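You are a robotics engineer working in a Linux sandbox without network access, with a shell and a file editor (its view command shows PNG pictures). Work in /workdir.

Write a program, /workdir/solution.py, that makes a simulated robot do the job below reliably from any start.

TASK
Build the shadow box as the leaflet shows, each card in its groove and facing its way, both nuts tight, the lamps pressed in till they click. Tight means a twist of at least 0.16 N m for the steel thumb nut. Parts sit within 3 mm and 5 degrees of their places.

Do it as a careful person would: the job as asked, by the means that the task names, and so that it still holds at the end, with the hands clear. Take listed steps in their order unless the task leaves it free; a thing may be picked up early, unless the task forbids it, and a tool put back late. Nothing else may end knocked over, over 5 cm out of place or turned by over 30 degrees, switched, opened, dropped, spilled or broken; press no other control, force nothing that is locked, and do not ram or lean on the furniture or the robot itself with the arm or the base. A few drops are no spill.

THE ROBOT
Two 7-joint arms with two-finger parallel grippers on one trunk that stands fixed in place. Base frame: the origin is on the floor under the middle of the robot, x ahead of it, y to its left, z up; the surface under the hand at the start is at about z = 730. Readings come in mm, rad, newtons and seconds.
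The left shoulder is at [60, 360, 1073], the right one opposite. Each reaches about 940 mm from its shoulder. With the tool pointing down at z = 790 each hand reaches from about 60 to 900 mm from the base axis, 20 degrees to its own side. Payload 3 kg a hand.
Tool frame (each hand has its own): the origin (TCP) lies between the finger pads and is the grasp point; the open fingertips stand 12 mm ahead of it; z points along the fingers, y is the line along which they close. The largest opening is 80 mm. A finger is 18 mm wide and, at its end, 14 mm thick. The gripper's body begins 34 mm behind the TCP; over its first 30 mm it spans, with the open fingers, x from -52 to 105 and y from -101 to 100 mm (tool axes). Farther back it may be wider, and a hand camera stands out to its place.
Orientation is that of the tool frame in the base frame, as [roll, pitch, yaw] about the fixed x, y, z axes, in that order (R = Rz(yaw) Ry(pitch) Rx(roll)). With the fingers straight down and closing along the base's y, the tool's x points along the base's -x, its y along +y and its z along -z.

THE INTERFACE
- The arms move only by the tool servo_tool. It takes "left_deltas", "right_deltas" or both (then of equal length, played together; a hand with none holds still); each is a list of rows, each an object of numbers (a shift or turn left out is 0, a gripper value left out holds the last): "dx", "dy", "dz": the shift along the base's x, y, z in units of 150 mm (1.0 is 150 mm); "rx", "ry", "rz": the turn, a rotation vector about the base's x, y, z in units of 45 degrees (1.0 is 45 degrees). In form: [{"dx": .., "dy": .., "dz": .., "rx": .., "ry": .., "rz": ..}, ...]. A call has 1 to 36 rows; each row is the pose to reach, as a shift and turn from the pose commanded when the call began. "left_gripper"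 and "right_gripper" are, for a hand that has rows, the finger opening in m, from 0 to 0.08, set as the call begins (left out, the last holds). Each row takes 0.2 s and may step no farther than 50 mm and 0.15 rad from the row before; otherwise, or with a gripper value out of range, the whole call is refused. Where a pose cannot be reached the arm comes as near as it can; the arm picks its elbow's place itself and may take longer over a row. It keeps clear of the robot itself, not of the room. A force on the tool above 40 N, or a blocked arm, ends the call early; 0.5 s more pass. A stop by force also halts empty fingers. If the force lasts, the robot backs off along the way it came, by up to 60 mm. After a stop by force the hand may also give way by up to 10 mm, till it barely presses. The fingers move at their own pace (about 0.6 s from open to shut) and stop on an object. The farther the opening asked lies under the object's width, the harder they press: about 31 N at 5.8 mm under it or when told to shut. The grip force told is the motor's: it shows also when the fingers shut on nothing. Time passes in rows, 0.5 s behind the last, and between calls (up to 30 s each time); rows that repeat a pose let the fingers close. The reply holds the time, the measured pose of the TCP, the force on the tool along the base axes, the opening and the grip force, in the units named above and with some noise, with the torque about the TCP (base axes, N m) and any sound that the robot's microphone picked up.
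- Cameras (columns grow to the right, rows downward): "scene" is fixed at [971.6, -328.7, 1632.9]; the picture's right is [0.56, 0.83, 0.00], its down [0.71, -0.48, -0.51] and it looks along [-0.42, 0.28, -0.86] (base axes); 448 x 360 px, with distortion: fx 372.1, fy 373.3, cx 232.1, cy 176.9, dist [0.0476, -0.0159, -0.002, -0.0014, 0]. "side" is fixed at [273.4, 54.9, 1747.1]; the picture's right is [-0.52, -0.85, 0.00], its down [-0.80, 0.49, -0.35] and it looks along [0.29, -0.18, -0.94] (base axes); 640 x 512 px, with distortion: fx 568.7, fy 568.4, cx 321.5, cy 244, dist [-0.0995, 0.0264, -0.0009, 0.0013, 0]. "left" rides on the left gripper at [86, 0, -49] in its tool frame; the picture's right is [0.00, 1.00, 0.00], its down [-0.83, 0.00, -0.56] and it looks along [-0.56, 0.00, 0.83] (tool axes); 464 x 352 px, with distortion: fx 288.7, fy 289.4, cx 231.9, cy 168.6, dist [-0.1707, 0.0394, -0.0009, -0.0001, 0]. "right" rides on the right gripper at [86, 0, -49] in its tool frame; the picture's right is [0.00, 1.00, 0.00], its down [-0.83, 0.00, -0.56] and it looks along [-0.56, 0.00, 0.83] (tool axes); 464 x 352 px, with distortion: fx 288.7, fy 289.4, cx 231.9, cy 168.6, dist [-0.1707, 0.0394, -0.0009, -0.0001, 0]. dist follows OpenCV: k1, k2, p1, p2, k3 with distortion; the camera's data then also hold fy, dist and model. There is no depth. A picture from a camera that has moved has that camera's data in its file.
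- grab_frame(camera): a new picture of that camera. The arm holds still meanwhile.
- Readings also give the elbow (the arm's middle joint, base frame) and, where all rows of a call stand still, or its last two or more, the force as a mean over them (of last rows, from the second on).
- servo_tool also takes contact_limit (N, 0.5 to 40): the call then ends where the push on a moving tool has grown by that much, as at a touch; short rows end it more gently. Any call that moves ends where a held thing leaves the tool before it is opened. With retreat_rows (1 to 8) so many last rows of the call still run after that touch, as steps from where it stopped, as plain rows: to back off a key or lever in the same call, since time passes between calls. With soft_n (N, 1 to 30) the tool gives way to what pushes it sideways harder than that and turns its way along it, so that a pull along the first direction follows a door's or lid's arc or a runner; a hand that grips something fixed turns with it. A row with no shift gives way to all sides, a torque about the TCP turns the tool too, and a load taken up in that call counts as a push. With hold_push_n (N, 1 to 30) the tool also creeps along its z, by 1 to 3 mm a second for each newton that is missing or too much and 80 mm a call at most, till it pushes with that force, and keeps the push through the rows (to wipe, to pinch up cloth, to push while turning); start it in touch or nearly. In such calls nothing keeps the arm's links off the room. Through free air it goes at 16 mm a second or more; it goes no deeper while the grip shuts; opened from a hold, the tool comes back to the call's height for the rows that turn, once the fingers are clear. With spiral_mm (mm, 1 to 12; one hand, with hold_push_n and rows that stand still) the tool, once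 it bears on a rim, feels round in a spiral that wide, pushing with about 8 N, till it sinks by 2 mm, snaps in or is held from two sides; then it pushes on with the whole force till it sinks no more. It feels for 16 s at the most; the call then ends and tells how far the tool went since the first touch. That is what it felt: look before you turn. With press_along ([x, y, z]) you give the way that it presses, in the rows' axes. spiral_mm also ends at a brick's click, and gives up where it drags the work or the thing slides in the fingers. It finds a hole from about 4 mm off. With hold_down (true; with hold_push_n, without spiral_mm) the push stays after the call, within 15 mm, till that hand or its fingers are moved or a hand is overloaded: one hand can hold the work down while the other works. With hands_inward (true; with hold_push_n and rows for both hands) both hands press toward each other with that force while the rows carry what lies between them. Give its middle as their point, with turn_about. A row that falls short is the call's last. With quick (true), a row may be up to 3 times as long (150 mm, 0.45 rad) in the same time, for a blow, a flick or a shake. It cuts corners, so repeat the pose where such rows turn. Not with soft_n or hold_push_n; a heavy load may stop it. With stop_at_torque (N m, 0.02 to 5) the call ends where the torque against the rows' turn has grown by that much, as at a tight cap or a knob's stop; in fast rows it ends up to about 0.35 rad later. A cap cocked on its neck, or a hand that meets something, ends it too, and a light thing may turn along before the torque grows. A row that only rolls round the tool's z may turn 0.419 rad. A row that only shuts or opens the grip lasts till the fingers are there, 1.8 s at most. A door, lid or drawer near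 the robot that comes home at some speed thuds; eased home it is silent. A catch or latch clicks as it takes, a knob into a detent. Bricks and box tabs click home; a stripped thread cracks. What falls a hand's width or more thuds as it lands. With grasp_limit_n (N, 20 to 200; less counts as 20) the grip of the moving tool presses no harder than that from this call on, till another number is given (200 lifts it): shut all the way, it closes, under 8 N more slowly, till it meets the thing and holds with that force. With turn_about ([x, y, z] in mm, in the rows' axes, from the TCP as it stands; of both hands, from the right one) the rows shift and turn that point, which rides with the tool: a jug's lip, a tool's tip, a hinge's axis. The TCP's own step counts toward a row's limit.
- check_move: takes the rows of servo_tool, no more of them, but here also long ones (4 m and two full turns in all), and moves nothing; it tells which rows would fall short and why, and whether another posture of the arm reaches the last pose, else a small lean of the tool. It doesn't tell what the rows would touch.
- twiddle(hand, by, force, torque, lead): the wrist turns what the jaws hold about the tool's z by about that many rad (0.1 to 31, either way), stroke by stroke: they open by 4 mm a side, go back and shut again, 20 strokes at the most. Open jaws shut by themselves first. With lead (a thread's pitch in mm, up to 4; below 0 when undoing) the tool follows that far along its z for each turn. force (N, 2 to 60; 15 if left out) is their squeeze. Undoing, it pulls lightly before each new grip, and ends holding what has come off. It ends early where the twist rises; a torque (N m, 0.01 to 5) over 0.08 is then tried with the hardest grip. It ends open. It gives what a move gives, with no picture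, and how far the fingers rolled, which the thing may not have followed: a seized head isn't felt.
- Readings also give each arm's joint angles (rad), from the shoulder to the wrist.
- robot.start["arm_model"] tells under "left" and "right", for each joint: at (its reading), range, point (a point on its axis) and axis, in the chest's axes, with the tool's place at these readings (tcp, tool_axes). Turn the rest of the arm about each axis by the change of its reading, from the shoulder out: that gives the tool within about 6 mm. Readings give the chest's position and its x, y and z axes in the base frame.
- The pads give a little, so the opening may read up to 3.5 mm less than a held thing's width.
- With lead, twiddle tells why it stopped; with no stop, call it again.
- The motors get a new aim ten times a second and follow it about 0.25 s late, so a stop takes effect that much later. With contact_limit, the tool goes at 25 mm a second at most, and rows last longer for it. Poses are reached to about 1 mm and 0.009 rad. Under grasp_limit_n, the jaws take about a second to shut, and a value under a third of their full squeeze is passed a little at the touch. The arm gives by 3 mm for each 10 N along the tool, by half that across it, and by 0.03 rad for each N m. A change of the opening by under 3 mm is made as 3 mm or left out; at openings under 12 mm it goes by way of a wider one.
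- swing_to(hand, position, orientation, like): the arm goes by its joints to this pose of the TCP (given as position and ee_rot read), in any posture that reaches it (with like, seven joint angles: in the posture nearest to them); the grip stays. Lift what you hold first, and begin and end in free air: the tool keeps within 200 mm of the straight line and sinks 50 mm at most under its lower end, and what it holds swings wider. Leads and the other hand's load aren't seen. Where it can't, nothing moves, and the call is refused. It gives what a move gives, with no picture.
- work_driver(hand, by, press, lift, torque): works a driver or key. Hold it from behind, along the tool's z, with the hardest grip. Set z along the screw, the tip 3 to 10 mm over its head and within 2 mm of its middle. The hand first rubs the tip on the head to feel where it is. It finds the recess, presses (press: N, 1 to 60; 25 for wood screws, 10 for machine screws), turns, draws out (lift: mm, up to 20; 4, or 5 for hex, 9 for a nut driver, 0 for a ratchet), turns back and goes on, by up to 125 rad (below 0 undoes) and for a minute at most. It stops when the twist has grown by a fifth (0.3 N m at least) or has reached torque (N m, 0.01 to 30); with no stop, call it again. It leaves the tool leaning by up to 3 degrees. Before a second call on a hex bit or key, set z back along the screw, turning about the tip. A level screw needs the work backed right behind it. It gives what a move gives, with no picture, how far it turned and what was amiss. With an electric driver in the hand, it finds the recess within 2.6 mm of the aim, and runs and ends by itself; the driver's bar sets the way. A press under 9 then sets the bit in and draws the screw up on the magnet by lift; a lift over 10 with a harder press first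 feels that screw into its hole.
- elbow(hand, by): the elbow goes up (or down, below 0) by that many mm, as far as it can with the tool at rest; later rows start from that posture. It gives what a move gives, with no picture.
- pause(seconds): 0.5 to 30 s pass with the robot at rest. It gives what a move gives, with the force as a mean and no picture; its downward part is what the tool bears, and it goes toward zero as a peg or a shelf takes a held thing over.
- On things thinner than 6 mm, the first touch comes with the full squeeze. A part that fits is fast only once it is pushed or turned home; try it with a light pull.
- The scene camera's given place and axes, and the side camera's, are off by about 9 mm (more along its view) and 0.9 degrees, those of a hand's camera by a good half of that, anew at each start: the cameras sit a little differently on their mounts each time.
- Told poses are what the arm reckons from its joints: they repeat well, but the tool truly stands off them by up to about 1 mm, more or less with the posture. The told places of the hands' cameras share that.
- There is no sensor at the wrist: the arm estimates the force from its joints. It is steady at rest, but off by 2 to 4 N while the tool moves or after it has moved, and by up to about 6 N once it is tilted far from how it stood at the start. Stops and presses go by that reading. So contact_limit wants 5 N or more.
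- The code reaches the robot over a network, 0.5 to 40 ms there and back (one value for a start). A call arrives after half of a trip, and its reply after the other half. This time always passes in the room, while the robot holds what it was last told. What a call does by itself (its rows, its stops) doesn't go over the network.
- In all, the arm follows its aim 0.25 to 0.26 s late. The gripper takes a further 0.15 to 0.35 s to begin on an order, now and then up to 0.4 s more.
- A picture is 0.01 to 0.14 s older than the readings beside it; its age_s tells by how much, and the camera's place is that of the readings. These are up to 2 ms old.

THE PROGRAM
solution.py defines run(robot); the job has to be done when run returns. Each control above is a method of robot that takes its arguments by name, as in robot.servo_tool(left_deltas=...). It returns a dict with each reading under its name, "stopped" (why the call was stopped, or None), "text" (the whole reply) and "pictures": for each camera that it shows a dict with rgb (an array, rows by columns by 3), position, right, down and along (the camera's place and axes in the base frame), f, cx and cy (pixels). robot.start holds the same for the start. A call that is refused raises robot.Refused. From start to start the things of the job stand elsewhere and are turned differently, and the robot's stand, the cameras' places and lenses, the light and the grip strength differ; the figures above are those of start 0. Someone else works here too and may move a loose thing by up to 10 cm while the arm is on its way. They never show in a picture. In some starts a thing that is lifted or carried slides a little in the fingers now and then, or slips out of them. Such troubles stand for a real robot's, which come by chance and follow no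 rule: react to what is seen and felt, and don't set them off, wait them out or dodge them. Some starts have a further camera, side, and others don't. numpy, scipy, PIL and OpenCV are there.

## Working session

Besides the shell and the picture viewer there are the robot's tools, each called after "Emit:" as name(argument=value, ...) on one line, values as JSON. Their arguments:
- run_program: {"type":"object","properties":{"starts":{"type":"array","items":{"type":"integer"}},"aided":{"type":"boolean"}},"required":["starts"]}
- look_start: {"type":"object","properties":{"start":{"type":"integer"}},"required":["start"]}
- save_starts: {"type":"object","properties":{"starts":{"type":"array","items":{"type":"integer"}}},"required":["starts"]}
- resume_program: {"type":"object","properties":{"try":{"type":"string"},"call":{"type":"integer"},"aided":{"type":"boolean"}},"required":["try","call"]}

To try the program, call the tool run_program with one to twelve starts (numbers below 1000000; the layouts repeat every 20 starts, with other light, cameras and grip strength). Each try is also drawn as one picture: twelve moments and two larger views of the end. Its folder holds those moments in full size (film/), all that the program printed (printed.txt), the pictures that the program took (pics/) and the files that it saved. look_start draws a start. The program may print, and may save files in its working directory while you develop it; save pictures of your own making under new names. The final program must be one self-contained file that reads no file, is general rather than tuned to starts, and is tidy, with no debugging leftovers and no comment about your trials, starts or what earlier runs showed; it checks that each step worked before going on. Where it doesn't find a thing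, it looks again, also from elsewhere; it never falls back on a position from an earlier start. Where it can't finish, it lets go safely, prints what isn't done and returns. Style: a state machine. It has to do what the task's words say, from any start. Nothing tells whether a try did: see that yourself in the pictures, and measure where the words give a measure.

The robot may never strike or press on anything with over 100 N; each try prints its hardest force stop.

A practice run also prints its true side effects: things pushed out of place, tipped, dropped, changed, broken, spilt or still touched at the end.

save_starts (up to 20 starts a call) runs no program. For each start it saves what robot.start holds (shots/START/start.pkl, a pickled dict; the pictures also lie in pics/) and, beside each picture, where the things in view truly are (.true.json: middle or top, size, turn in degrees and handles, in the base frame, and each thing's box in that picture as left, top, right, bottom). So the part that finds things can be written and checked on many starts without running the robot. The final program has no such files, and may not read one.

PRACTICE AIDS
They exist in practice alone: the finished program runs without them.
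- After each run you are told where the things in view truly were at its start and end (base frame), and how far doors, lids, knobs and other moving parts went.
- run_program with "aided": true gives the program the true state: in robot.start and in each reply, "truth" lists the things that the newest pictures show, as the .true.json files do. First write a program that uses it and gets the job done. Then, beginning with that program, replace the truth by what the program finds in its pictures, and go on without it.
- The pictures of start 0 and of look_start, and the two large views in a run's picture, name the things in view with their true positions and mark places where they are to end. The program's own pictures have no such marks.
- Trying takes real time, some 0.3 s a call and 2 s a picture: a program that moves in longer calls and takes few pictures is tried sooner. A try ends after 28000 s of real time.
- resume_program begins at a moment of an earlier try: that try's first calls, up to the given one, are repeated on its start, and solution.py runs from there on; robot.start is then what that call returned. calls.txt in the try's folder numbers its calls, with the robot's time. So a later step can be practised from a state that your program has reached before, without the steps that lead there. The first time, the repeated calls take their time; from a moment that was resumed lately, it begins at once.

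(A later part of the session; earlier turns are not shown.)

```bash
cd /workdir; ls; wc -l src/*.py
```

```text
__pycache__
dev
mk.sh
pics
runs
shots
solution.py
src
start0
tmp
   20 src/a_head.py
  287 src/b_motion.py
   86 src/c_view.py
  138 src/d1_case.py
  186 src/d2_parts.py
   90 src/d3_cards.py
   62 src/d4_fallen.py
   90 src/e_space.py
  227 src/f_grasp.py
  600 src/g_job.py
 1786 total
```

```bash
cd /workdir; cat src/g_job.py
```

```text
# ---------------------------------------------------------------- the job

STUDS = {'right nut': (0, -76.5), 'left nut': (0, 76.5)}
SOCKETS = {'left lamp': (55.5, 35), 'right lamp': (55.5, -35)}
NUT_TORQUE, LAMP_PUSH = 0.3, 30.0

# Ways of looking: the point looked at, the distance, the yaw (for the right hand) and the pitch.
CASE_VIEWS = [((0, 0, 90), 235, yaw, pitch) for yaw, pitch in
              ((-60, 20), (-25, -8), (10, 25), (45, -5), (80, 22), (115, 0), (150, 20), (185, -5))]
CASE_VIEWS += [((122, 0, 10), 320, 90, 34), ((40, -130, 10), 320, 90, 34), ((-130, -30, 10), 320, 0, 34)]
RACK_VIEWS = [((-80, 215, 90), 230, 0, 10), ((60, 215, 90), 230, 0, 10), ((-17, 215, 100), 270, -90, 30)]
BOARD_VIEWS = [((122, 0, 10), 320, 90, 34), ((70, -200, 10), 320, 90, 34), ((-110, -210, 10), 320, 0, 34),
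               ((-130, 0, 10), 320, 0, 34), ((-20, 130, 10), 320, 0, 34)]
FALL_VIEWS = [((x, y, 110), 320, yaw, pitch) for x, yaw, pitch in ((-20, 0, 0), (-110, 90, 30), (110, 90, 30))
              for y in (20, 190)]

# How far before a card the camera stands to look at it.
CARD_VIEWS = 55, 80, 105

# Where to go on after trouble in a state; a state that is not listed is tried again.
AFTER_TROUBLE = {'measure_right': 'measure_left', 'move_lid': 'survey', 'rake': 'check_slot',
                 'take_card': 'check_card', 'insert_card': 'check_card', 'rescue_card': 'check_card',
                 'take_lid': 'check_lid', 'place_lid': 'check_lid',
                 'take_part': 'survey', 'move_part': 'survey', 'turn_nut': 'survey',
                 'start_nut': 'check_stud', 'tighten_nut': 'check_stud', 'insert_lamp': 'press_lamp'}


class Job:
    """The state machine. A state is a method that does one step, checks it and returns the next state."""

    def __init__(self, robot):
        self.robot = robot
        self.arms = self.right, self.left = Arm(robot, 'right'), Arm(robot, 'left')
        self.to_do = [*GROOVES, 'lid', *STUDS, *SOCKETS]
        self.cards, self.parts, self.lid, self.case = {}, [], None, Frame()
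        self.at_work, self.held, self.card, self.part = None, None, None, None
        self.tries, self.failed_grasps = collections.Counter(), []

    def run(self, state):
        while state:
            try:
                state = state()
            except (Trouble, self.robot.Refused) as trouble:
                print(f'{state.__name__}: {trouble}')
                state = self.recover(state)
        print('Not done: ' + ', '.join(self.to_do) if self.to_do else 'The shadow box is built.')

    def count(self, name):
        """Counts a try at something for the item in hand; returns how many came before it."""
        key = name, len(self.to_do)
        self.tries[key] += 1
        return self.tries[key] - 1

    def recover(self, state):
        """Puts back what is held, lifts the hand clear and chooses where to go on."""
        if self.held and self.holding():
            with only_reported(self.robot):
                self.set_down(self.held)
        with only_reported(self.robot):
            self.lift_clear()
        if state == self.finish:
            return None
        if self.count('trouble') >= 9:
            return self.finish
        return getattr(self, AFTER_TROUBLE.get(state.__name__, state.__name__))

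    def choose(self):
        if not self.to_do:
            return self.finish
        if self.to_do[0] in GROOVES:
            return self.take_card
        return self.take_lid if self.to_do[0] == 'lid' else self.take_part

    def done(self):
        print(f'The {self.to_do.pop(0)} is in place.')

    def finish(self):
        self.lift_clear()
        self.park()
        return None

    # ------------------------------------------------------------ common moves

    def large_solids(self, without=None):
        """Everything that stands on the board but the loose nuts and lamps."""
        solids = FIXTURES + [solid(*at, 0, 0, LAMP_TOP + 1, radius=12) for name, at in SOCKETS.items()
                             if name not in self.to_do]
        if 'pane' in self.to_do:
            solids.append(CARDS_IN_RACK)
        if self.lid not in (None, without):
            solids += lid_solids(self.lid)
        return solids

    def solids(self, without=None):
        return self.large_solids(without) + part_solids(part for part in self.parts if part is not without)

    def go(self, arm, pose, grip=None):
        """Takes a hand over everything to a pose, with the other one out of the way."""
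        if self.at_work is not arm:
            self.park()
        self.at_work = arm
        way = route(arm, pose, self.solids(), self.held.level if self.held else LEVEL)
        if way is None:
            raise Trouble(f'there is no free way for the {arm.side} hand')
        arm.move(*way, grip=grip)
        arm.raise_elbow()

    def park(self):
        arm = self.at_work
        if arm:
            self.go(arm, arm.frame.pose_inward(arm.rest))
        self.at_work = None

    def look(self, arm, target, distance, yaw, pitch):
        """A list with the view of a point; it is empty if no pose in reach shows that point."""
        pose = plan_view(arm, vec(*target), distance, yaw, pitch, self.solids())
        if pose is None:
            return []
        with contextlib.suppress(OutOfReach):
            self.go(arm, pose, grip=80)
        return [arm.picture()]

    def look_round(self, arm, ways, turn=0):
        mirror = -1 if arm is self.left else 1
        views = [view for target, distance, yaw, pitch in ways
                 for view in self.look(arm, target, distance, mirror * yaw + turn, pitch)]
        if not views:
            raise Trouble(f'the {arm.side} hand reaches no place to look from')
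        return views

    def holding(self):
        return max(0.3, self.held.width - 4.5) < self.held.arm.width < self.held.opening - 3

    def check_hold(self):
        if not self.holding():
            raise Trouble(f'the fingers stand {self.held.arm.width:.1f} mm apart on a thing of {self.held.width} mm')

    def grip(self, grasp, coming_from=(0, 0, 30)):
        arm = grasp.arm
        self.go(arm, shifted(grasp.pose, coming_from), grip=grasp.opening)
        if arm.blocked(grasp.pose, 8, 5):
            raise Trouble('the fingers met something on their way down')
        self.held = grasp
        arm.set_grip(0)
        self.check_hold()

    def lift(self):
        """Lifts what is gripped. The pads give more where only their tips still hold it."""
        arm, pose, gripped = self.held.arm, self.held.pose, self.held.arm.width
        arm.move(raised(pose, 30), step=10)
        arm.move(at_height(pose, self.held.level))
        self.check_hold()
        if arm.width < 0.75 * gripped:
            raise Trouble('what is held has slid to the fingertips')

    def take(self, grasp):
        self.grip(grasp)
        self.lift()

    def lower(self, pose, sideways, slack, step):
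        """Lowers what is held to a pose. Where it meets something too early, it tries again a little to each side."""
        arm = self.held.arm
        for steps in sorted(range(-5, 6), key=abs):
            goal = shifted(pose, steps * sideways)
            if steps:
                arm.move(raised(arm.goal, 4), at_height(goal, arm.goal[2] + 4))
            arm.blocked(goal, 7, step)
            self.check_hold()
            if arm.pose[2] < pose[2] + slack:
                return
        raise Trouble('what is held does not go down to its place')

    def set_down(self, release):
        """Lowers what is held till it rests, which is early by as much as it has slid in the fingers."""
        self.go(release.arm, raised(release.pose, 30 + release.overlap))
        self.lower(release.pose, 1.2 * attitude(release.pose)[:, 1], release.overlap, 5)
        self.lift_clear()

    def lift_clear(self, opening=None):
        """Lets go of what is held and goes straight up."""
        arm = self.at_work
        if self.held:
            arm.set_grip(opening or self.held.opening)
        self.held = None
        if arm and arm.goal[2] < LEVEL:
            arm.move(at_height(arm.goal, LEVEL))

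    def over_case(self, at, z):
        """The right hand's easiest upright pose over a point of the case."""
        pose = make_pose(self.case.outward([*at, z]))
        return make_pose(pose[:3], self.right.middle_yaw(pose))

    def feel_top(self, at, expected):
        """The height of what stands at a point of the case, felt with shut fingers; None if there is nothing."""
        arm, pose = self.right, self.over_case(at, expected + 12)
        self.go(arm, raised(pose, 22), grip=0)
        return arm.pose[2] - 12 if arm.blocked(raised(pose, -7), 7, 2) else None

    # ------------------------------------------------------------ finding things

    def find_case(self):
        for arm in self.arms:
            arm.move(at_height(arm.goal, arm.rest[2]), arm.rest)
        views = []
        for pose in ((400, -60, 1130, 0, 0, 0), (450, -60, 1150, 0, 22, 0), (450, 200, 1150, 0, 12, 0),
                     (450, -200, 1150, 0, 12, 0)):
            self.left.move(vec(*pose))
            views.append(self.left.picture())
            frame, score = find_board(views)
            if len(views) > 1 and score > 0.6:
                self.left.frame = self.right.frame = frame
                self.at_work = self.left
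                return self.measure_left
        raise Trouble('the case is not in sight')

    def calibrate(self, arm):
        """Finds the case exactly, and with it how the hand's camera sits on its mount."""
        arm.mount_error = np.zeros(6)
        views = self.look_round(arm, CASE_VIEWS, 12 * self.count(arm.side))
        rough, _ = find_board([view.place(Frame(), arm.mount_error) for view in views])
        fit = calibrate(views, (rough, arm.frame))
        if fit.share < 0.7 or np.linalg.norm(fit.frame.origin - arm.frame.origin) > 30:
            raise Trouble('the edges of the case are not clear')
        arm.frame, arm.mount_error = fit.frame, fit.mount_error

    def measure_left(self):
        self.calibrate(self.left)
        self.right.frame = self.left.frame
        return self.read_rack

    def read_rack(self):
        self.cards = match_cards(self.look_round(self.left, RACK_VIEWS, -20 * self.count('rack')))
        if not self.cards:
            raise Trouble('the cards in the rack cannot be told apart')
        return self.measure_right

    def measure_right(self):
        self.calibrate(self.right)
        if np.linalg.norm(self.right.frame.origin - self.left.frame.origin) > 6:
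            raise Trouble('the two hands do not agree on where the case stands')
        return self.survey

    def measure_case(self):
        """Finds where the case has got to between its cleats."""
        arm = self.right
        views = self.look_round(arm, CASE_VIEWS[2:7], 12 * self.count('case'))
        spread = vec(2, 2, 0.3, 1, 0, 0, 0, 0, 0, 0)
        fit = fit_case(views, arm.frame, arm.mount_error, spread, (6, 3, 2, 2))
        if fit.share < 0.6:
            raise Trouble('the edges of the case are not clear')
        self.case = Frame(*arm.frame.inward(fit.frame.origin)[:2], 0, fit.frame.yaw - arm.frame.yaw)
        return self.survey

    def survey(self):
        """Looks over the board for the lid and for the nuts and lamps that are still loose."""
        wanted = collections.Counter(name.split()[1] for name in self.to_do if name in STUDS or name in SOCKETS)
        self.parts, self.lid = [], None
        views = []
        for turn in (0, 70, -70):
            views += self.look_round(self.right, BOARD_VIEWS, turn)
            if 'lid' in self.to_do:
                self.lid = self.lid or find_lid(views, self.large_solids())
            found = find_parts(views, self.large_solids())
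            self.parts = [part for kind in wanted for part in [p for p in found if p.kind == kind][:wanted[kind]]]
            if len(self.parts) == sum(wanted.values()) and (self.lid or 'lid' not in self.to_do):
                break
        return self.clear_gap if 'pane' in self.to_do else self.choose

    def look_closely(self, part):
        views = self.look(self.right, part.at + vec(0, 0, 11), 190, self.right.goal[3], 34)
        found = find_parts(views, self.large_solids()) if views else []
        near = [seen for seen in found if seen.kind == part.kind and np.linalg.norm(seen.at - part.at) < 20]
        if not near:
            raise Trouble(f'the {part.kind} is not where it was')
        part.at, part.yaw = near[0].at, near[0].yaw

    # ------------------------------------------------------------ parts behind the case

    def clear_gap(self):
        """Sees to parts that lie where no hand fits, while there is a card to push them out with."""
        for part in sorted(self.parts, key=lambda part: part.at[1]):
            if part.at[0] > 20 and not easy_to_take(self.arms, part, FIXTURES) and self.count('rake') < 6:
                self.part = part
                way_out = plane(np.arange(0, 161, 10), np.arange(-165, -99, 10), 0)
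                free = self.lid and distance_to(way_out, lid_solids(self.lid)).min() >= 0
                return self.rake if free else self.move_lid
        return self.choose

    def move_lid(self):
        """Lays the lid aside, clear of the gap's mouth."""
        grasp = self.aim_at_lid()
        release, lid = plan_lid_move(grasp, self.lid, self.solids(self.lid))
        if release:
            self.pick_lid(grasp)
            self.set_down(release)
            self.lid = lid
        return self.rake

    def rake(self):
        """Borrows the nearest card, pushes a part along the gap with it and puts it back."""
        arm = self.right
        self.card = min((self.cards[name] for name in GROOVES if name in self.to_do), key=lambda card: card.x)
        self.look_closely(self.part)
        stroke = plan_stroke(arm, self.part, self.solids(self.part))
        if stroke is None:
            raise Trouble(f'there is no room to push the {self.part.kind} out')
        self.take(card_grasp(arm, self.card))
        self.go(arm, raised(stroke[0], 25))
        if arm.touch(stroke[0], 7, 5):
            raise Trouble('the card came down on something')
        for pose in stroke[1:]:
            if arm.touch(pose, 9, 5):
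                break
        arm.move(shifted(arm.goal, vec(0, 4, 0)))
        self.set_down(self.held.at(raised(self.held.pose, 6)))
        return self.check_slot

    # ------------------------------------------------------------ cards

    def look_at_card(self, arm, bar):
        """Views of an upright card from a little before its top bar, with both its ends clear of the fingers."""
        aside = -15 if arm is self.left else 15
        return self.look_round(arm, [(bar + vec(-before, aside, 7), 200, 90, 26) for before in CARD_VIEWS])

    def take_card(self):
        self.card = self.cards[self.to_do[0]]

        def fitness(grasp):
            ease = grasp.arm.ease(grasp.pose, at_height(grasp.pose, CARD_LEVEL))
            return min(ease, 0.3) + 0.1 * (grasp.arm is self.at_work)

        self.take(max((card_grasp(arm, self.card) for arm in self.arms), key=fitness))
        return self.insert_card

    def insert_card(self):
        arm = self.held.arm
        at_rim = self.case.pose_outward(vec(GROOVES[self.to_do[0]], 0, RIM + CARD_GRIP, *self.held.pose[3:]))
        self.go(arm, raised(at_rim, 11))
        self.lower(raised(at_rim, -15), 1.5 * attitude(at_rim)[:, 0], 4, 2.5)
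        if arm.blocked(at_height(arm.goal, RIM + LOW_GRIP), 7, 5):
            raise Trouble('the card sticks in its groove')
        self.check_hold()
        self.lift_clear(14)
        return self.check_card

    def check_card(self):
        """Looks whether the card stands in its groove; the hands take turns at this."""
        arm, name = self.arms[((self.at_work is self.left) + min(self.count('card'), 1)) % 2], self.to_do[0]
        bar = self.case.outward([GROOVES[name], 0, BAR_IN_GROOVE])
        if not self.cards[name].shows(self.look_at_card(arm, bar), *bar):
            return self.check_slot
        self.done()
        return self.measure_case if self.to_do[0] == 'lid' else self.choose

    def check_slot(self):
        """Looks whether the card that was handled last stands in its slot."""
        views = self.look_at_card(self.at_work, vec(self.card.x, self.card.y, BAR_IN_RACK))
        return self.measure_case if self.card.find_in_slot(views) else self.rescue_card

    def rescue_card(self):
        """Takes a card that has fallen in the rack or on the case and stands it in its slot again."""
        if self.count('rescue') > 5:
            return self.finish
        others = [(card, vec(card.x, card.y, BAR_IN_RACK) if name in self.to_do
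                   else self.case.outward([GROOVES[name], 0, BAR_IN_GROOVE]))
                  for name, card in self.cards.items() if card is not self.card]
        lookalikes = [bar for card, bar in others if tint_gap(card.tint, self.card.tint) < 0.6]
        fallen = find_fallen_card(self.look_round(self.at_work, FALL_VIEWS), self.card, lookalikes)
        if fallen is None:
            raise Trouble('the card is not in sight')
        solids = FIXTURES + [solid(*bar[:2], 1, 68, bar[2] + 7) for _, bar in others]
        grasp, release = plan_rescue(self.arms, fallen, self.card, solids)
        if grasp is None:
            raise Trouble('there is no room to take the fallen card')
        self.grip(grasp, -35 * attitude(grasp.pose)[:, 2])
        self.lift()
        self.set_down(release)
        self.card.y = RACK_Y
        return self.check_slot

    # ------------------------------------------------------------ lid

    def aim_at_lid(self):
        """Looks at the lid from close by and returns a grasp on its handle."""
        if self.lid is None:
            raise Trouble('the lid is not in sight')
        views = self.look(self.right, self.lid.origin, 230, 45, 34)
        lid, agreeing = fit_lid(views[0], self.lid, 5) if views else (None, 0)
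        if agreeing < 3:
            raise Trouble('the lid is not where it was')
        self.lid = lid
        choices = [(lid_grasp(self.right, lid, 90), 0), (lid_grasp(self.right, lid, -90), 1)]
        grasp = best_grasp(choices, self.solids(lid))
        if grasp is None:
            raise Trouble('there is no room to take the lid')
        return grasp

    def pick_lid(self, grasp):
        """Lifts the lid if its stud hole shows that the fingers hold the middle of the handle."""
        self.grip(grasp)
        if not fit_lid(self.right.picture(), self.lid, 3)[1]:
            self.lift_clear()
            raise Trouble('the lid does not lie in the hand as planned')
        self.lift()

    def take_lid(self):
        self.pick_lid(self.aim_at_lid())
        return self.place_lid

    def place_lid(self):
        arm = self.right
        seated = lid_grasp(arm, self.case.moved(0, 0, LID_TOP, 0), self.held.pose[3] - self.lid.yaw).pose
        self.go(arm, raised(seated, 29))
        arm.touch(raised(seated, -4))
        if arm.pose[2] > seated[2] + 8:
            arm.press(10, spiral_mm=4)
            arm.touch(at_height(arm.goal, seated[2] - 4))
        self.check_hold()
        if arm.pose[2] > seated[2] + 8:
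            raise Trouble('the lid does not go over the studs')
        self.lift_clear()
        return self.check_lid

    def check_lid(self):
        """Feels for the handle: the lid may lie flat on the case, too high on the studs or not there at all."""
        top = self.feel_top((-5, 0), HANDLE_TOP)
        self.lift_clear()
        if top is None:
            return self.measure_case
        if top > HANDLE_TOP + 3:
            self.lid = self.case.moved(0, 0, top - HANDLE_TOP + LID_TOP, 0)
            return self.take_lid
        self.lid = None
        self.done()
        return self.read_sockets

    def read_sockets(self):
        """Takes the case's place from the open lamp holes in its lid."""
        holes = np.array([(*at, 5) for name, at in SOCKETS.items() if name in self.to_do])
        lid = self.case.moved(0, 0, LID_TOP, 0)
        views = self.look(self.right, lid.outward([50, 0, 0]), 170, 45 + 45 * (self.count('sockets') % 4), 34)
        lid, agreeing = fit_lid(views[0], lid, 5, holes) if views else (None, 0)
        if agreeing < len(holes):
            raise Trouble('the lamp holes are not in sight')
        self.case = Frame(*lid.origin[:2], 0, lid.yaw)
        return self.choose

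    # ------------------------------------------------------------ nuts and lamps

    def take_part(self):
        """Takes a part of the kind that is next, or else one that is in its way."""
        if self.count('take') > 12:
            return self.finish
        kind = self.to_do[0].split()[1]
        wanted = [part for part in self.parts if part.kind == kind]
        in_the_way = [part for part in self.parts if part.kind != kind
                      and any(np.linalg.norm(part.at - other.at) < 130 for other in wanted)]
        for part in wanted + in_the_way:
            if plan_grasp(self.arms, part, self.solids(part))[0]:
                self.look_closely(part)
                grasp, working = plan_grasp(self.arms, part, self.solids(part), self.failed_grasps)
                if grasp:
                    self.part = part
                    return self.start_on_part(grasp, working and part.kind == kind and grasp.arm is self.right)
        self.failed_grasps.clear()
        raise Trouble(f'no {kind} can be taken')

    def start_on_part(self, grasp, for_the_box):
        """Takes a part for the box or to move it; but a nut that lies upside down is turned over first."""
        if for_the_box and self.part.kind == 'nut' and self.lies_upside_down(grasp):
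            if plan_turn_over(self.right, self.part, self.solids(self.part)):
                return self.turn_nut
            for_the_box = False
        self.parts.remove(self.part)
        self.failed_grasps.append(grasp.pose)
        self.take(grasp)
        self.failed_grasps.clear()
        if not for_the_box:
            return self.move_part
        return self.start_nut if self.part.kind == 'nut' else self.insert_lamp

    def lies_upside_down(self, grasp):
        """Feels beside a nut's hub for its wide head, which lies lower where the hub points up."""
        arm = grasp.arm
        self.go(arm, raised(grasp.pose, 30), grip=19)
        if not arm.blocked(grasp.pose, 7, 2):
            raise Trouble('the nut is not where it was')
        head_top = arm.pose[2] - 12
        arm.move(raised(grasp.pose, 30))
        return head_top < 11

    def turn_nut(self):
        """Turns a nut over in two steps. Between them it stands on its rim, with the fingers beside it."""
        arm = self.right
        first, release, second = plan_turn_over(arm, self.part, self.solids(self.part))
        self.take(first)
        self.go(arm, raised(release.pose, 20))
        self.lower(release.pose, vec(0, 0, 0), 8, 3)
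        arm.set_grip(release.opening)
        self.held = second
        arm.move(raised(release.pose, 2), raised(second.pose, 2), second.pose)
        arm.set_grip(0)
        arm.move(raised(second.pose, 5), raised(release.pose, 5))
        self.lower(release.pose, vec(0, 0, 0), 8, 3)
        self.lift_clear()
        return self.survey

    def move_part(self):
        release, part = plan_set_down(self.held, self.part, self.right, self.solids())
        if release is None:
            raise Trouble(f'there is no free place for the {self.part.kind}')
        self.set_down(release)
        self.parts.insert(0, part)
        return self.take_part

    def start_nut(self):
        """Sets the nut on the stud's tip, feeling for it where need be, and leaves the fingers round it."""
        arm, on_tip = self.right, self.over_case(STUDS[self.to_do[0]], STUD_TOP + LOW_GRIP)
        self.go(arm, raised(on_tip, 10))
        arm.touch(raised(on_tip, -9), 6, 2)
        sank = arm.pose[2] > on_tip[2] - 4 and 'sank' in (arm.press(8, spiral_mm=4) or '')
        self.check_hold()
        if arm.pose[2] > on_tip[2] + (2 if sank else -4):
            raise Trouble('the nut does not go onto the stud')
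        arm.set_grip(self.held.opening)
        self.held = None
        arm.move(raised(on_tip, -5), step=3)
        return self.tighten_nut

    def check_stud(self):
        """Feels whether there is a nut on the stud."""
        arm, stud = self.right, STUDS[self.to_do[0]]
        top = self.feel_top(stud, NUT_TOP) or NUT_TOP
        arm.move(self.over_case(stud, top + 16))
        arm.set_grip(37)
        width = 0 if arm.blocked(self.over_case(stud, top + 3)) else arm.set_grip(0)
        arm.set_grip(37)
        if width > 20:
            return self.tighten_nut
        self.lift_clear()
        return self.survey

    def tighten_nut(self):
        arm, stud = self.right, STUDS[self.to_do[0]]
        if self.count('tighten') > 2:
            return self.finish
        for _ in range(5):
            if arm.goal[2] < NUT_TOP + 3:
                arm.move(at_height(arm.goal, NUT_TOP + 4))
            stopped = arm.twiddle(by=31, force=15, torque=NUT_TORQUE, lead=1)
            if stopped:
                break
        if 'torque asked for' not in (stopped or ''):
            raise Trouble(f'the nut does not get tight: {stopped}')
        self.lift_clear()
        top = self.feel_top(stud, NUT_TOP)
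        if top is None or top > NUT_TOP + 2.5:
            raise Trouble('the nut does not lie on the lid')
        self.done()
        return self.read_sockets

    def insert_lamp(self):
        arm, socket = self.right, self.case.outward([*SOCKETS[self.to_do[0]], LID_TOP])
        entry = plan_lamp_entry(self.held, self.part, socket, self.solids())
        if entry is None:
            raise Trouble('there is no room to put the lamp in')
        self.go(arm, raised(entry.pose, 22))
        self.check_hold()
        arm.sounds = ''
        arm.touch(entry.pose, 7, 2)
        if arm.pose[2] > entry.pose[2] + 6:
            arm.press(8, spiral_mm=5, press_along=[0, 0, -1])
        if arm.pose[2] > entry.pose[2] + 6:
            raise Trouble('the lamp does not go into its hole')
        self.lift_clear()
        return self.press_lamp

    def press_lamp(self):
        """Presses the lamp in with shut fingers. Where no click is heard, its height over the lid has to tell."""
        arm, socket = self.right, SOCKETS[self.to_do[0]]
        if self.feel_top(socket, LAMP_TOP) is None:
            self.lift_clear()
            return self.survey
        arm.press(LAMP_PUSH, rows=15)
        if 'snap' not in arm.sounds:
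            arm.touch(raised(arm.goal, -3), 6, 0.5)
        self.lift_clear()
        if 'snap' not in arm.sounds:
            lamp, lid = self.feel_top(socket, LAMP_TOP), self.feel_top((40, 0), LID_TOP)
            if lamp is None or lid is None or lamp - lid > LAMP_TOP - LID_TOP + 0.5:
                raise Trouble('the lamp does not click home')
        self.done()
        return self.read_sockets if self.to_do else self.finish


def run(robot):
    job = Job(robot)
    job.run(job.find_case)
```

```bash
cd /workdir; cat src/a_head.py src/b_motion.py src/c_view.py
```

```text
"""Builds the shadow box: eight cards, the lid, two thumb nuts and two lamps.

The hand cameras find the case, tell the cards in the rack apart by their colours and search the
board for the loose parts. The class Job at the end is the state machine that does the steps.

Lengths are in mm and angles in degrees. A pose is [x, y, z, yaw, pitch, roll]: with all angles
zero the fingers point down and close along y, and the hand camera looks ahead along x; a positive
pitch lifts the camera. Once the case is found, everything is given in the board frame: the origin
lies on the board under the middle of the case, x points to the case's back, y to its left, z up.
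"""
import collections
import contextlib
import itertools

import cv2
import numpy as np
from scipy import ndimage
from scipy.optimize import least_squares, linear_sum_assignment
from scipy.spatial.transform import Rotation


# ---------------------------------------------------------------- geometry

DOWN = np.diag([-1.0, 1.0, -1.0])
CAMERA_AT = np.array([86.0, 0.0, -49.0])
CAMERA_AXIS = np.array([-0.562, 0.0, 0.827])


class Trouble(Exception):
    """A step did not go as it should; the text says what happened."""


class OutOfReach(Trouble):
    """An arm came only near the pose it was sent to."""


@contextlib.contextmanager
def only_reported(robot):
    """Trouble inside this block is printed and has no further consequence."""
    try:
        yield
    except (Trouble, robot.Refused) as trouble:
        print(f'letting go: {trouble}')


def vec(*values):
    return np.array(values, float)


def spin(rotation_vector):
    return cv2.Rodrigues(np.asarray(rotation_vector, float))[0]


def about_z(degrees):
    return spin([0, 0, np.radians(degrees)])


def wrap(degrees, period=360.0):
    return (degrees + period / 2) % period - period / 2


def heading(degrees):
    return about_z(degrees)[:, 0]


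def make_pose(point, yaw=0.0, pitch=0.0, roll=0.0):
    return vec(*point, yaw, pitch, roll)


def at_height(pose, z):
    return vec(*pose[:2], z, *pose[3:])


def shifted(pose, shift):
    return vec(*(pose[:3] + shift), *pose[3:])


def raised(pose, up):
    return at_height(pose, pose[2] + up)


def attitude(pose):
    return Rotation.from_euler('ZYX', pose[..., 3:], degrees=True).as_matrix() @ DOWN


def pose_of(point, axes):
    return make_pose(point, *Rotation.from_matrix(axes @ DOWN).as_euler('ZYX', degrees=True))


def viewpoint(target, distance, yaw, pitch):
    """The pose from which the hand camera has the target in the middle of its picture."""
    axes = attitude(vec(0, 0, 0, yaw, pitch, 0))
    return make_pose(target - axes @ (CAMERA_AT + distance * CAMERA_AXIS), yaw, pitch)


class Frame:
    """A frame that is shifted, and turned about the vertical."""

    def __init__(self, x=0.0, y=0.0, z=0.0, yaw=0.0):
        self.origin, self.yaw, self.axes = vec(x, y, z), yaw, about_z(yaw)

    def outward(self, points):
        return np.asarray(points, float) @ self.axes.T + self.origin

    def inward(self, points):
        return (np.asarray(points, float) - self.origin) @ self.axes

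    def pose_outward(self, pose):
        return make_pose(self.outward(pose[:3]), pose[3] + self.yaw, *pose[4:])

    def pose_inward(self, pose):
        return make_pose(self.inward(pose[:3]), pose[3] - self.yaw, *pose[4:])

    def moved(self, x, y, z, yaw):
        return Frame(*self.outward([x, y, z]), self.yaw + yaw)


# ---------------------------------------------------------------- arms

class Linkage:
    """The joints of one arm, in the base frame; tells how well a pose can be reached."""

    def __init__(self, start, side):
        model = start['arm_model'][side]
        chest, axes = np.array(start['chest position']), np.array(start['chest axes'])
        self.at, self.limits = np.array(model['at']), np.array(model['range'])
        self.points = np.array(model['point']) @ axes + chest
        self.axes = np.array(model['axis']) @ axes
        self.tcp = np.array(model['tcp']) @ axes + chest
        self.tool = (np.array(model['tool_axes']) @ axes).T
        self.shoulder = self.points[0]
        self.sense = np.sign(self.axes[0, 2])

    def forward(self, joints):
        turn, shift, points, axes = np.eye(3), np.zeros(3), [], []
        for point, axis, angle in zip(self.points, self.axes, joints - self.at):
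            points.append(turn @ point + shift)
            axes.append(turn @ axis)
            step = spin(axes[-1] * angle)
            turn, shift = step @ turn, step @ (shift - points[-1]) + points[-1]
        return turn @ self.tcp + shift, turn @ self.tool, np.array(points), np.array(axes)

    def solve(self, pose):
        """Joint angles for a pose with the elbow straight above the arm's line, or None."""
        away = pose[:2] - self.shoulder[:2]
        bearing = np.arctan2(away[1], away[0])
        joints = vec(self.sense * bearing, 0.2, 0, 2.0, 0, 1.0, self.sense * (bearing - np.radians(pose[3])))
        free, wanted = [0, 1, 3, 4, 5, 6], attitude(pose)
        for _ in range(25):
            tcp, tool, points, axes = self.forward(joints)
            error = np.r_[(pose[:3] - tcp) / 300, cv2.Rodrigues(wanted @ tool.T)[0].ravel()]
            if np.abs(error).max() < 2e-3:
                return joints
            jacobian = np.c_[np.cross(axes, tcp - points) / 300, axes][free].T
            step = np.linalg.solve(jacobian.T @ jacobian + 1e-3 * np.eye(6), jacobian.T @ error)
            joints[free] += step / max(1, np.abs(step).max() / 0.4)
        return None

    def margin(self, joints):
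        """Radians to the nearest joint limit or to the stretched elbow."""
        if joints is None:
            return -1.0
        to_limits = np.minimum(joints - self.limits[:, 0], self.limits[:, 1] - joints)
        return min(to_limits.min(), joints[3] - 0.6)


class Arm:
    """One arm with its gripper and camera. Poses go in and out in self.frame."""

    def __init__(self, robot, side):
        self.robot, self.side = robot, side
        self.linkage = Linkage(robot.start, side)
        self.rest = vec(450, 520 if side == 'left' else -520, 1100, 0, 0, 0)
        self.frame = Frame()
        self.mount_error = np.zeros(6)
        self.reply, self.sounds = robot.start, ''
        self.aim = self._measured()

    def read(self, name):
        return np.array(self.reply[f'{self.side}_{name}'], float)

    def _measured(self):
        pose = pose_of(self.read('position'), Rotation.from_euler('xyz', self.read('ee_rot')).as_matrix())
        away = pose[:2] - self.linkage.shoulder[:2]
        by_joints = np.degrees(np.arctan2(away[1], away[0]) - self.linkage.sense * self.read('joint angles')[6])
        return make_pose(pose[:3], by_joints + wrap(pose[3] - by_joints), *pose[4:])

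    @property
    def pose(self):
        return self.frame.pose_inward(self._measured())

    @property
    def goal(self):
        return self.frame.pose_inward(self.aim)

    @property
    def width(self):
        return float(self.read('width'))

    def middle_yaw(self, pose):
        """The yaw at which the wrist stands in the middle of its range."""
        away = self.frame.outward(pose[:3])[:2] - self.linkage.shoulder[:2]
        bearing = np.arctan2(away[1], away[0]) - self.linkage.sense * self.linkage.limits[6].mean()
        return np.degrees(bearing) - self.frame.yaw

    def unwound(self, pose):
        middle = self.middle_yaw(pose)
        return make_pose(pose[:3], middle + wrap(pose[3] - middle), *pose[4:])

    def joints(self, pose):
        return self.linkage.solve(self.frame.pose_outward(pose))

    def ease(self, *poses):
        return min(self.linkage.margin(self.joints(pose)) for pose in poses)

    def _rows(self, poses):
        back = attitude(self.aim).T
        keys = 'dx', 'dy', 'dz', 'rx', 'ry', 'rz'
        return [dict(zip(keys, np.r_[(pose[:3] - self.aim[:3]) / 150,
                                     Rotation.from_matrix(attitude(pose) @ back).as_rotvec() / (np.pi / 4)].tolist()))
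                for pose in poses]

    def _servo(self, poses, grip=None, **options):
        """One call of the servo; returns why it ended early, or None."""
        options[f'{self.side}_deltas'] = self._rows(poses)
        if grip is not None:
            options[f'{self.side}_gripper'] = float(grip) / 1000
        self.reply = self.robot.servo_tool(**options)
        self.sounds += str(self.reply.get('heard') or '')
        stopped, reached = self.reply['stopped'], self._measured()
        miss = max(np.linalg.norm((reached - poses[-1])[:3]), 2 * np.abs(reached - poses[-1])[3:].max())
        self.aim = reached if stopped or miss > 1.5 else poses[-1]
        if not stopped and miss > 5 and 'out of reach' in self.reply['text']:
            raise OutOfReach(f'the {self.side} arm does not reach its goal')
        return stopped

    def try_move(self, *waypoints, step=45.0, grip=None, **options):
        """Goes through the waypoints in straight lines; returns why it stopped, or None."""
        poses, last = [], self.aim
        for pose in map(self.frame.pose_outward, waypoints):
            change = pose - last
            if poses and np.abs(change).max() < 0.01:
                continue
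            count = int(np.ceil(max(np.linalg.norm(change[:3]) / step, np.linalg.norm(change[3:]) / 7.5, 1)))
            poses += [last + change * k / count for k in range(1, count + 1)] + [pose]
            last = pose
        poses.pop()
        while poses:
            count = sum(1 for _ in itertools.takewhile(lambda p: np.abs(p - self.aim)[3:].sum() < 165, poses[:36]))
            stopped = self._servo(poses[:count], grip, **options)
            if stopped:
                return stopped
            poses = poses[count:]
        return None

    def move(self, *waypoints, **options):
        """Goes through free air; the last waypoint is aimed at once more if the hand ends beside it."""
        stopped = self.try_move(*waypoints, **options)
        if not stopped and np.linalg.norm((self.goal - waypoints[-1])[:3]) > 1.5:
            stopped = self.try_move(waypoints[-1], **options)
        if stopped:
            raise Trouble(f'the {self.side} arm stopped: {stopped}')

    def raise_elbow(self):
        """Brings the elbow back above the arm's line where it has swung aside."""
        joints = self.linkage.solve(self.aim)
        if joints is not None:
            sag = self.linkage.forward(joints)[2][3, 2] - self.read('elbow')[2]
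            if sag > 12:
                self.reply = self.robot.elbow(hand=self.side, by=float(sag))

        """Opens or shuts the fingers on the spot; returns the opening reached."""
        self._servo([self.aim] * 4, opening)
        return self.width

    def touch(self, pose, force=7.0, step=3.0):
        """Goes slowly toward a pose; returns whether it met something on the way."""
        stopped = self.try_move(pose, step=step, contact_limit=force)
        if stopped and 'force' not in stopped:
            raise Trouble(f'the {self.side} arm stopped: {stopped}')
        return bool(stopped)

    def blocked(self, pose, force=7.0, step=3.0):
        """Like touch; but the force reading is unsteady, so a stop counts only when it comes again at that place."""
        stops = []
        while self.touch(pose, force, step):
            stops.append(self.pose[:3])
            if len(stops) > 2 or (len(stops) == 2 and np.linalg.norm(stops[1] - stops[0]) < 2):
                return True
        return False

    def press(self, force, rows=6, **options):
        """Pushes on the spot with a set force."""
        stopped = self._servo([self.aim] * rows, hold_push_n=force, **options)
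        self.aim = self._measured()
        return stopped

    def twiddle(self, **options):
        """Turns what stands between the fingers; returns why it ended early, or None."""
        self.reply = self.robot.twiddle(hand=self.side, **options)
        self.aim = self._measured()
        return self.reply['stopped']

    def picture(self):
        picture = self.robot.grab_frame(camera=self.side)['pictures'][self.side]
        return View(picture, self.width, self.frame, self.mount_error)


# ---------------------------------------------------------------- pictures

def box_corners(x, y, z):
    return np.array(list(itertools.product(x, y, z)), float)


def warmth(rgb):
    """High on wood, low on the grey board, whatever the brightness."""
    return (rgb[..., 0] - rgb[..., 2]) / (rgb.sum(-1) + 15)


class View:
    """A hand camera's picture, with the camera's place in a frame."""

    def __init__(self, picture, opening, frame=Frame(), mount_error=np.zeros(6)):
        self.rgb = picture['rgb'].astype(np.float32)
        self.light = np.log(self.rgb.mean(-1) + 4)
        self.cream = self.light + 4 * warmth(self.rgb)
        self.focal, self.middle = vec(picture['f'], picture['fy']), vec(picture['cx'], picture['cy'])
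        self.distortion = np.array(picture['dist'], float)
        u, _, v = np.linalg.svd(np.array([picture['right'], picture['down'], picture['along']], float).T)
        self.told_axes, self.told_position = u @ v, np.array(picture['position'], float)
        self.free = self._beside_fingers(opening, mount_error)
        self.place(frame, mount_error)

    def place(self, frame, mount_error):
        self.position = frame.inward(self.told_position + self.told_axes @ mount_error[:3])
        self.axes = frame.axes.T @ self.told_axes @ spin(mount_error[3:] / 1000)
        return self

    def _beside_fingers(self, opening, mount_error):
        """Marks the pixels that the fingers do not hide."""
        axes = np.c_[vec(0, 1, 0), np.cross(CAMERA_AXIS, vec(0, 1, 0)), CAMERA_AXIS]
        self.position, self.axes = CAMERA_AT + axes @ mount_error[:3], axes @ spin(mount_error[3:] / 1000)
        free, slack = np.ones(self.rgb.shape[:2], np.uint8), 3 if mount_error.any() else 8
        for side in (1, -1):
            inner, across = opening / 2 - slack, (-10 - slack, 10 + slack)
            corners = np.r_[box_corners(across, (side * inner, side * (inner + 14 + 2 * slack)), (-9, 12 + slack)),
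                            box_corners(across, (side * (inner + 10), side * (inner + 26 + 2 * slack)), (-22, -34))]
            self._blank(free, corners)
        return free.astype(np.float32)

    def _blank(self, mask, points):
        seen = (points - self.position) @ self.axes
        points = points[np.linalg.norm(seen[:, :2], axis=1) < 2.5 * seen[:, 2]]
        if len(points):
            cv2.fillConvexPoly(mask, cv2.convexHull(np.round(self.project(points)).astype(np.int32)), 0)

    def beside(self, solids):
        """Marks the pixels that neither the fingers nor these solids hide."""
        free = self.free.astype(np.uint8)
        for frame, half, radius in solids:
            x, y = half + radius
            cuts = np.linspace(-x, x, int(x / 30) + 2), np.linspace(-y, y, int(y / 30) + 2)
            for xs, ys in itertools.product(*(zip(cut, cut[1:]) for cut in cuts)):
                self._blank(free, frame.outward(box_corners(xs, ys, (-frame.origin[2], 0))))
        return free.astype(np.float32)

    def project(self, points):
        seen = (np.asarray(points, float) - self.position) @ self.axes
        depth = np.maximum(seen[..., 2], 1.0)
        x, y = seen[..., 0] / depth, seen[..., 1] / depth
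        k1, k2, p1, p2, _ = self.distortion
        r = np.minimum(x * x + y * y, 2.0)
        radial = 1 + k1 * r + k2 * r * r
        return np.stack([x * radial + 2 * p1 * x * y + p2 * (r + 2 * x * x),
                         y * radial + 2 * p2 * x * y + p1 * (r + 2 * y * y)], -1) * self.focal + self.middle

    @staticmethod
    def pick(image, pixels):
        grid = np.clip(pixels, -9, 9999).reshape(-1, pixels.shape[-2], 2).astype(np.float32)
        return cv2.remap(image, grid, None, cv2.INTER_LINEAR).reshape(pixels.shape[:-1] + image.shape[2:])

    def colours(self, pixels):
        """The colours at these pixels, and which of them lie in the free part of the picture."""
        return self.pick(self.rgb, pixels), self.pick(self.free, pixels) > 0.999

    def sample(self, points):
        return self.colours(self.project(points))


def plane(xs, ys, z):
    """A level grid of points; rows run along x and columns along y."""
    return np.stack(np.broadcast_arrays(np.asarray(xs, float)[:, None], np.asarray(ys, float)[None], float(z)), -1)
```

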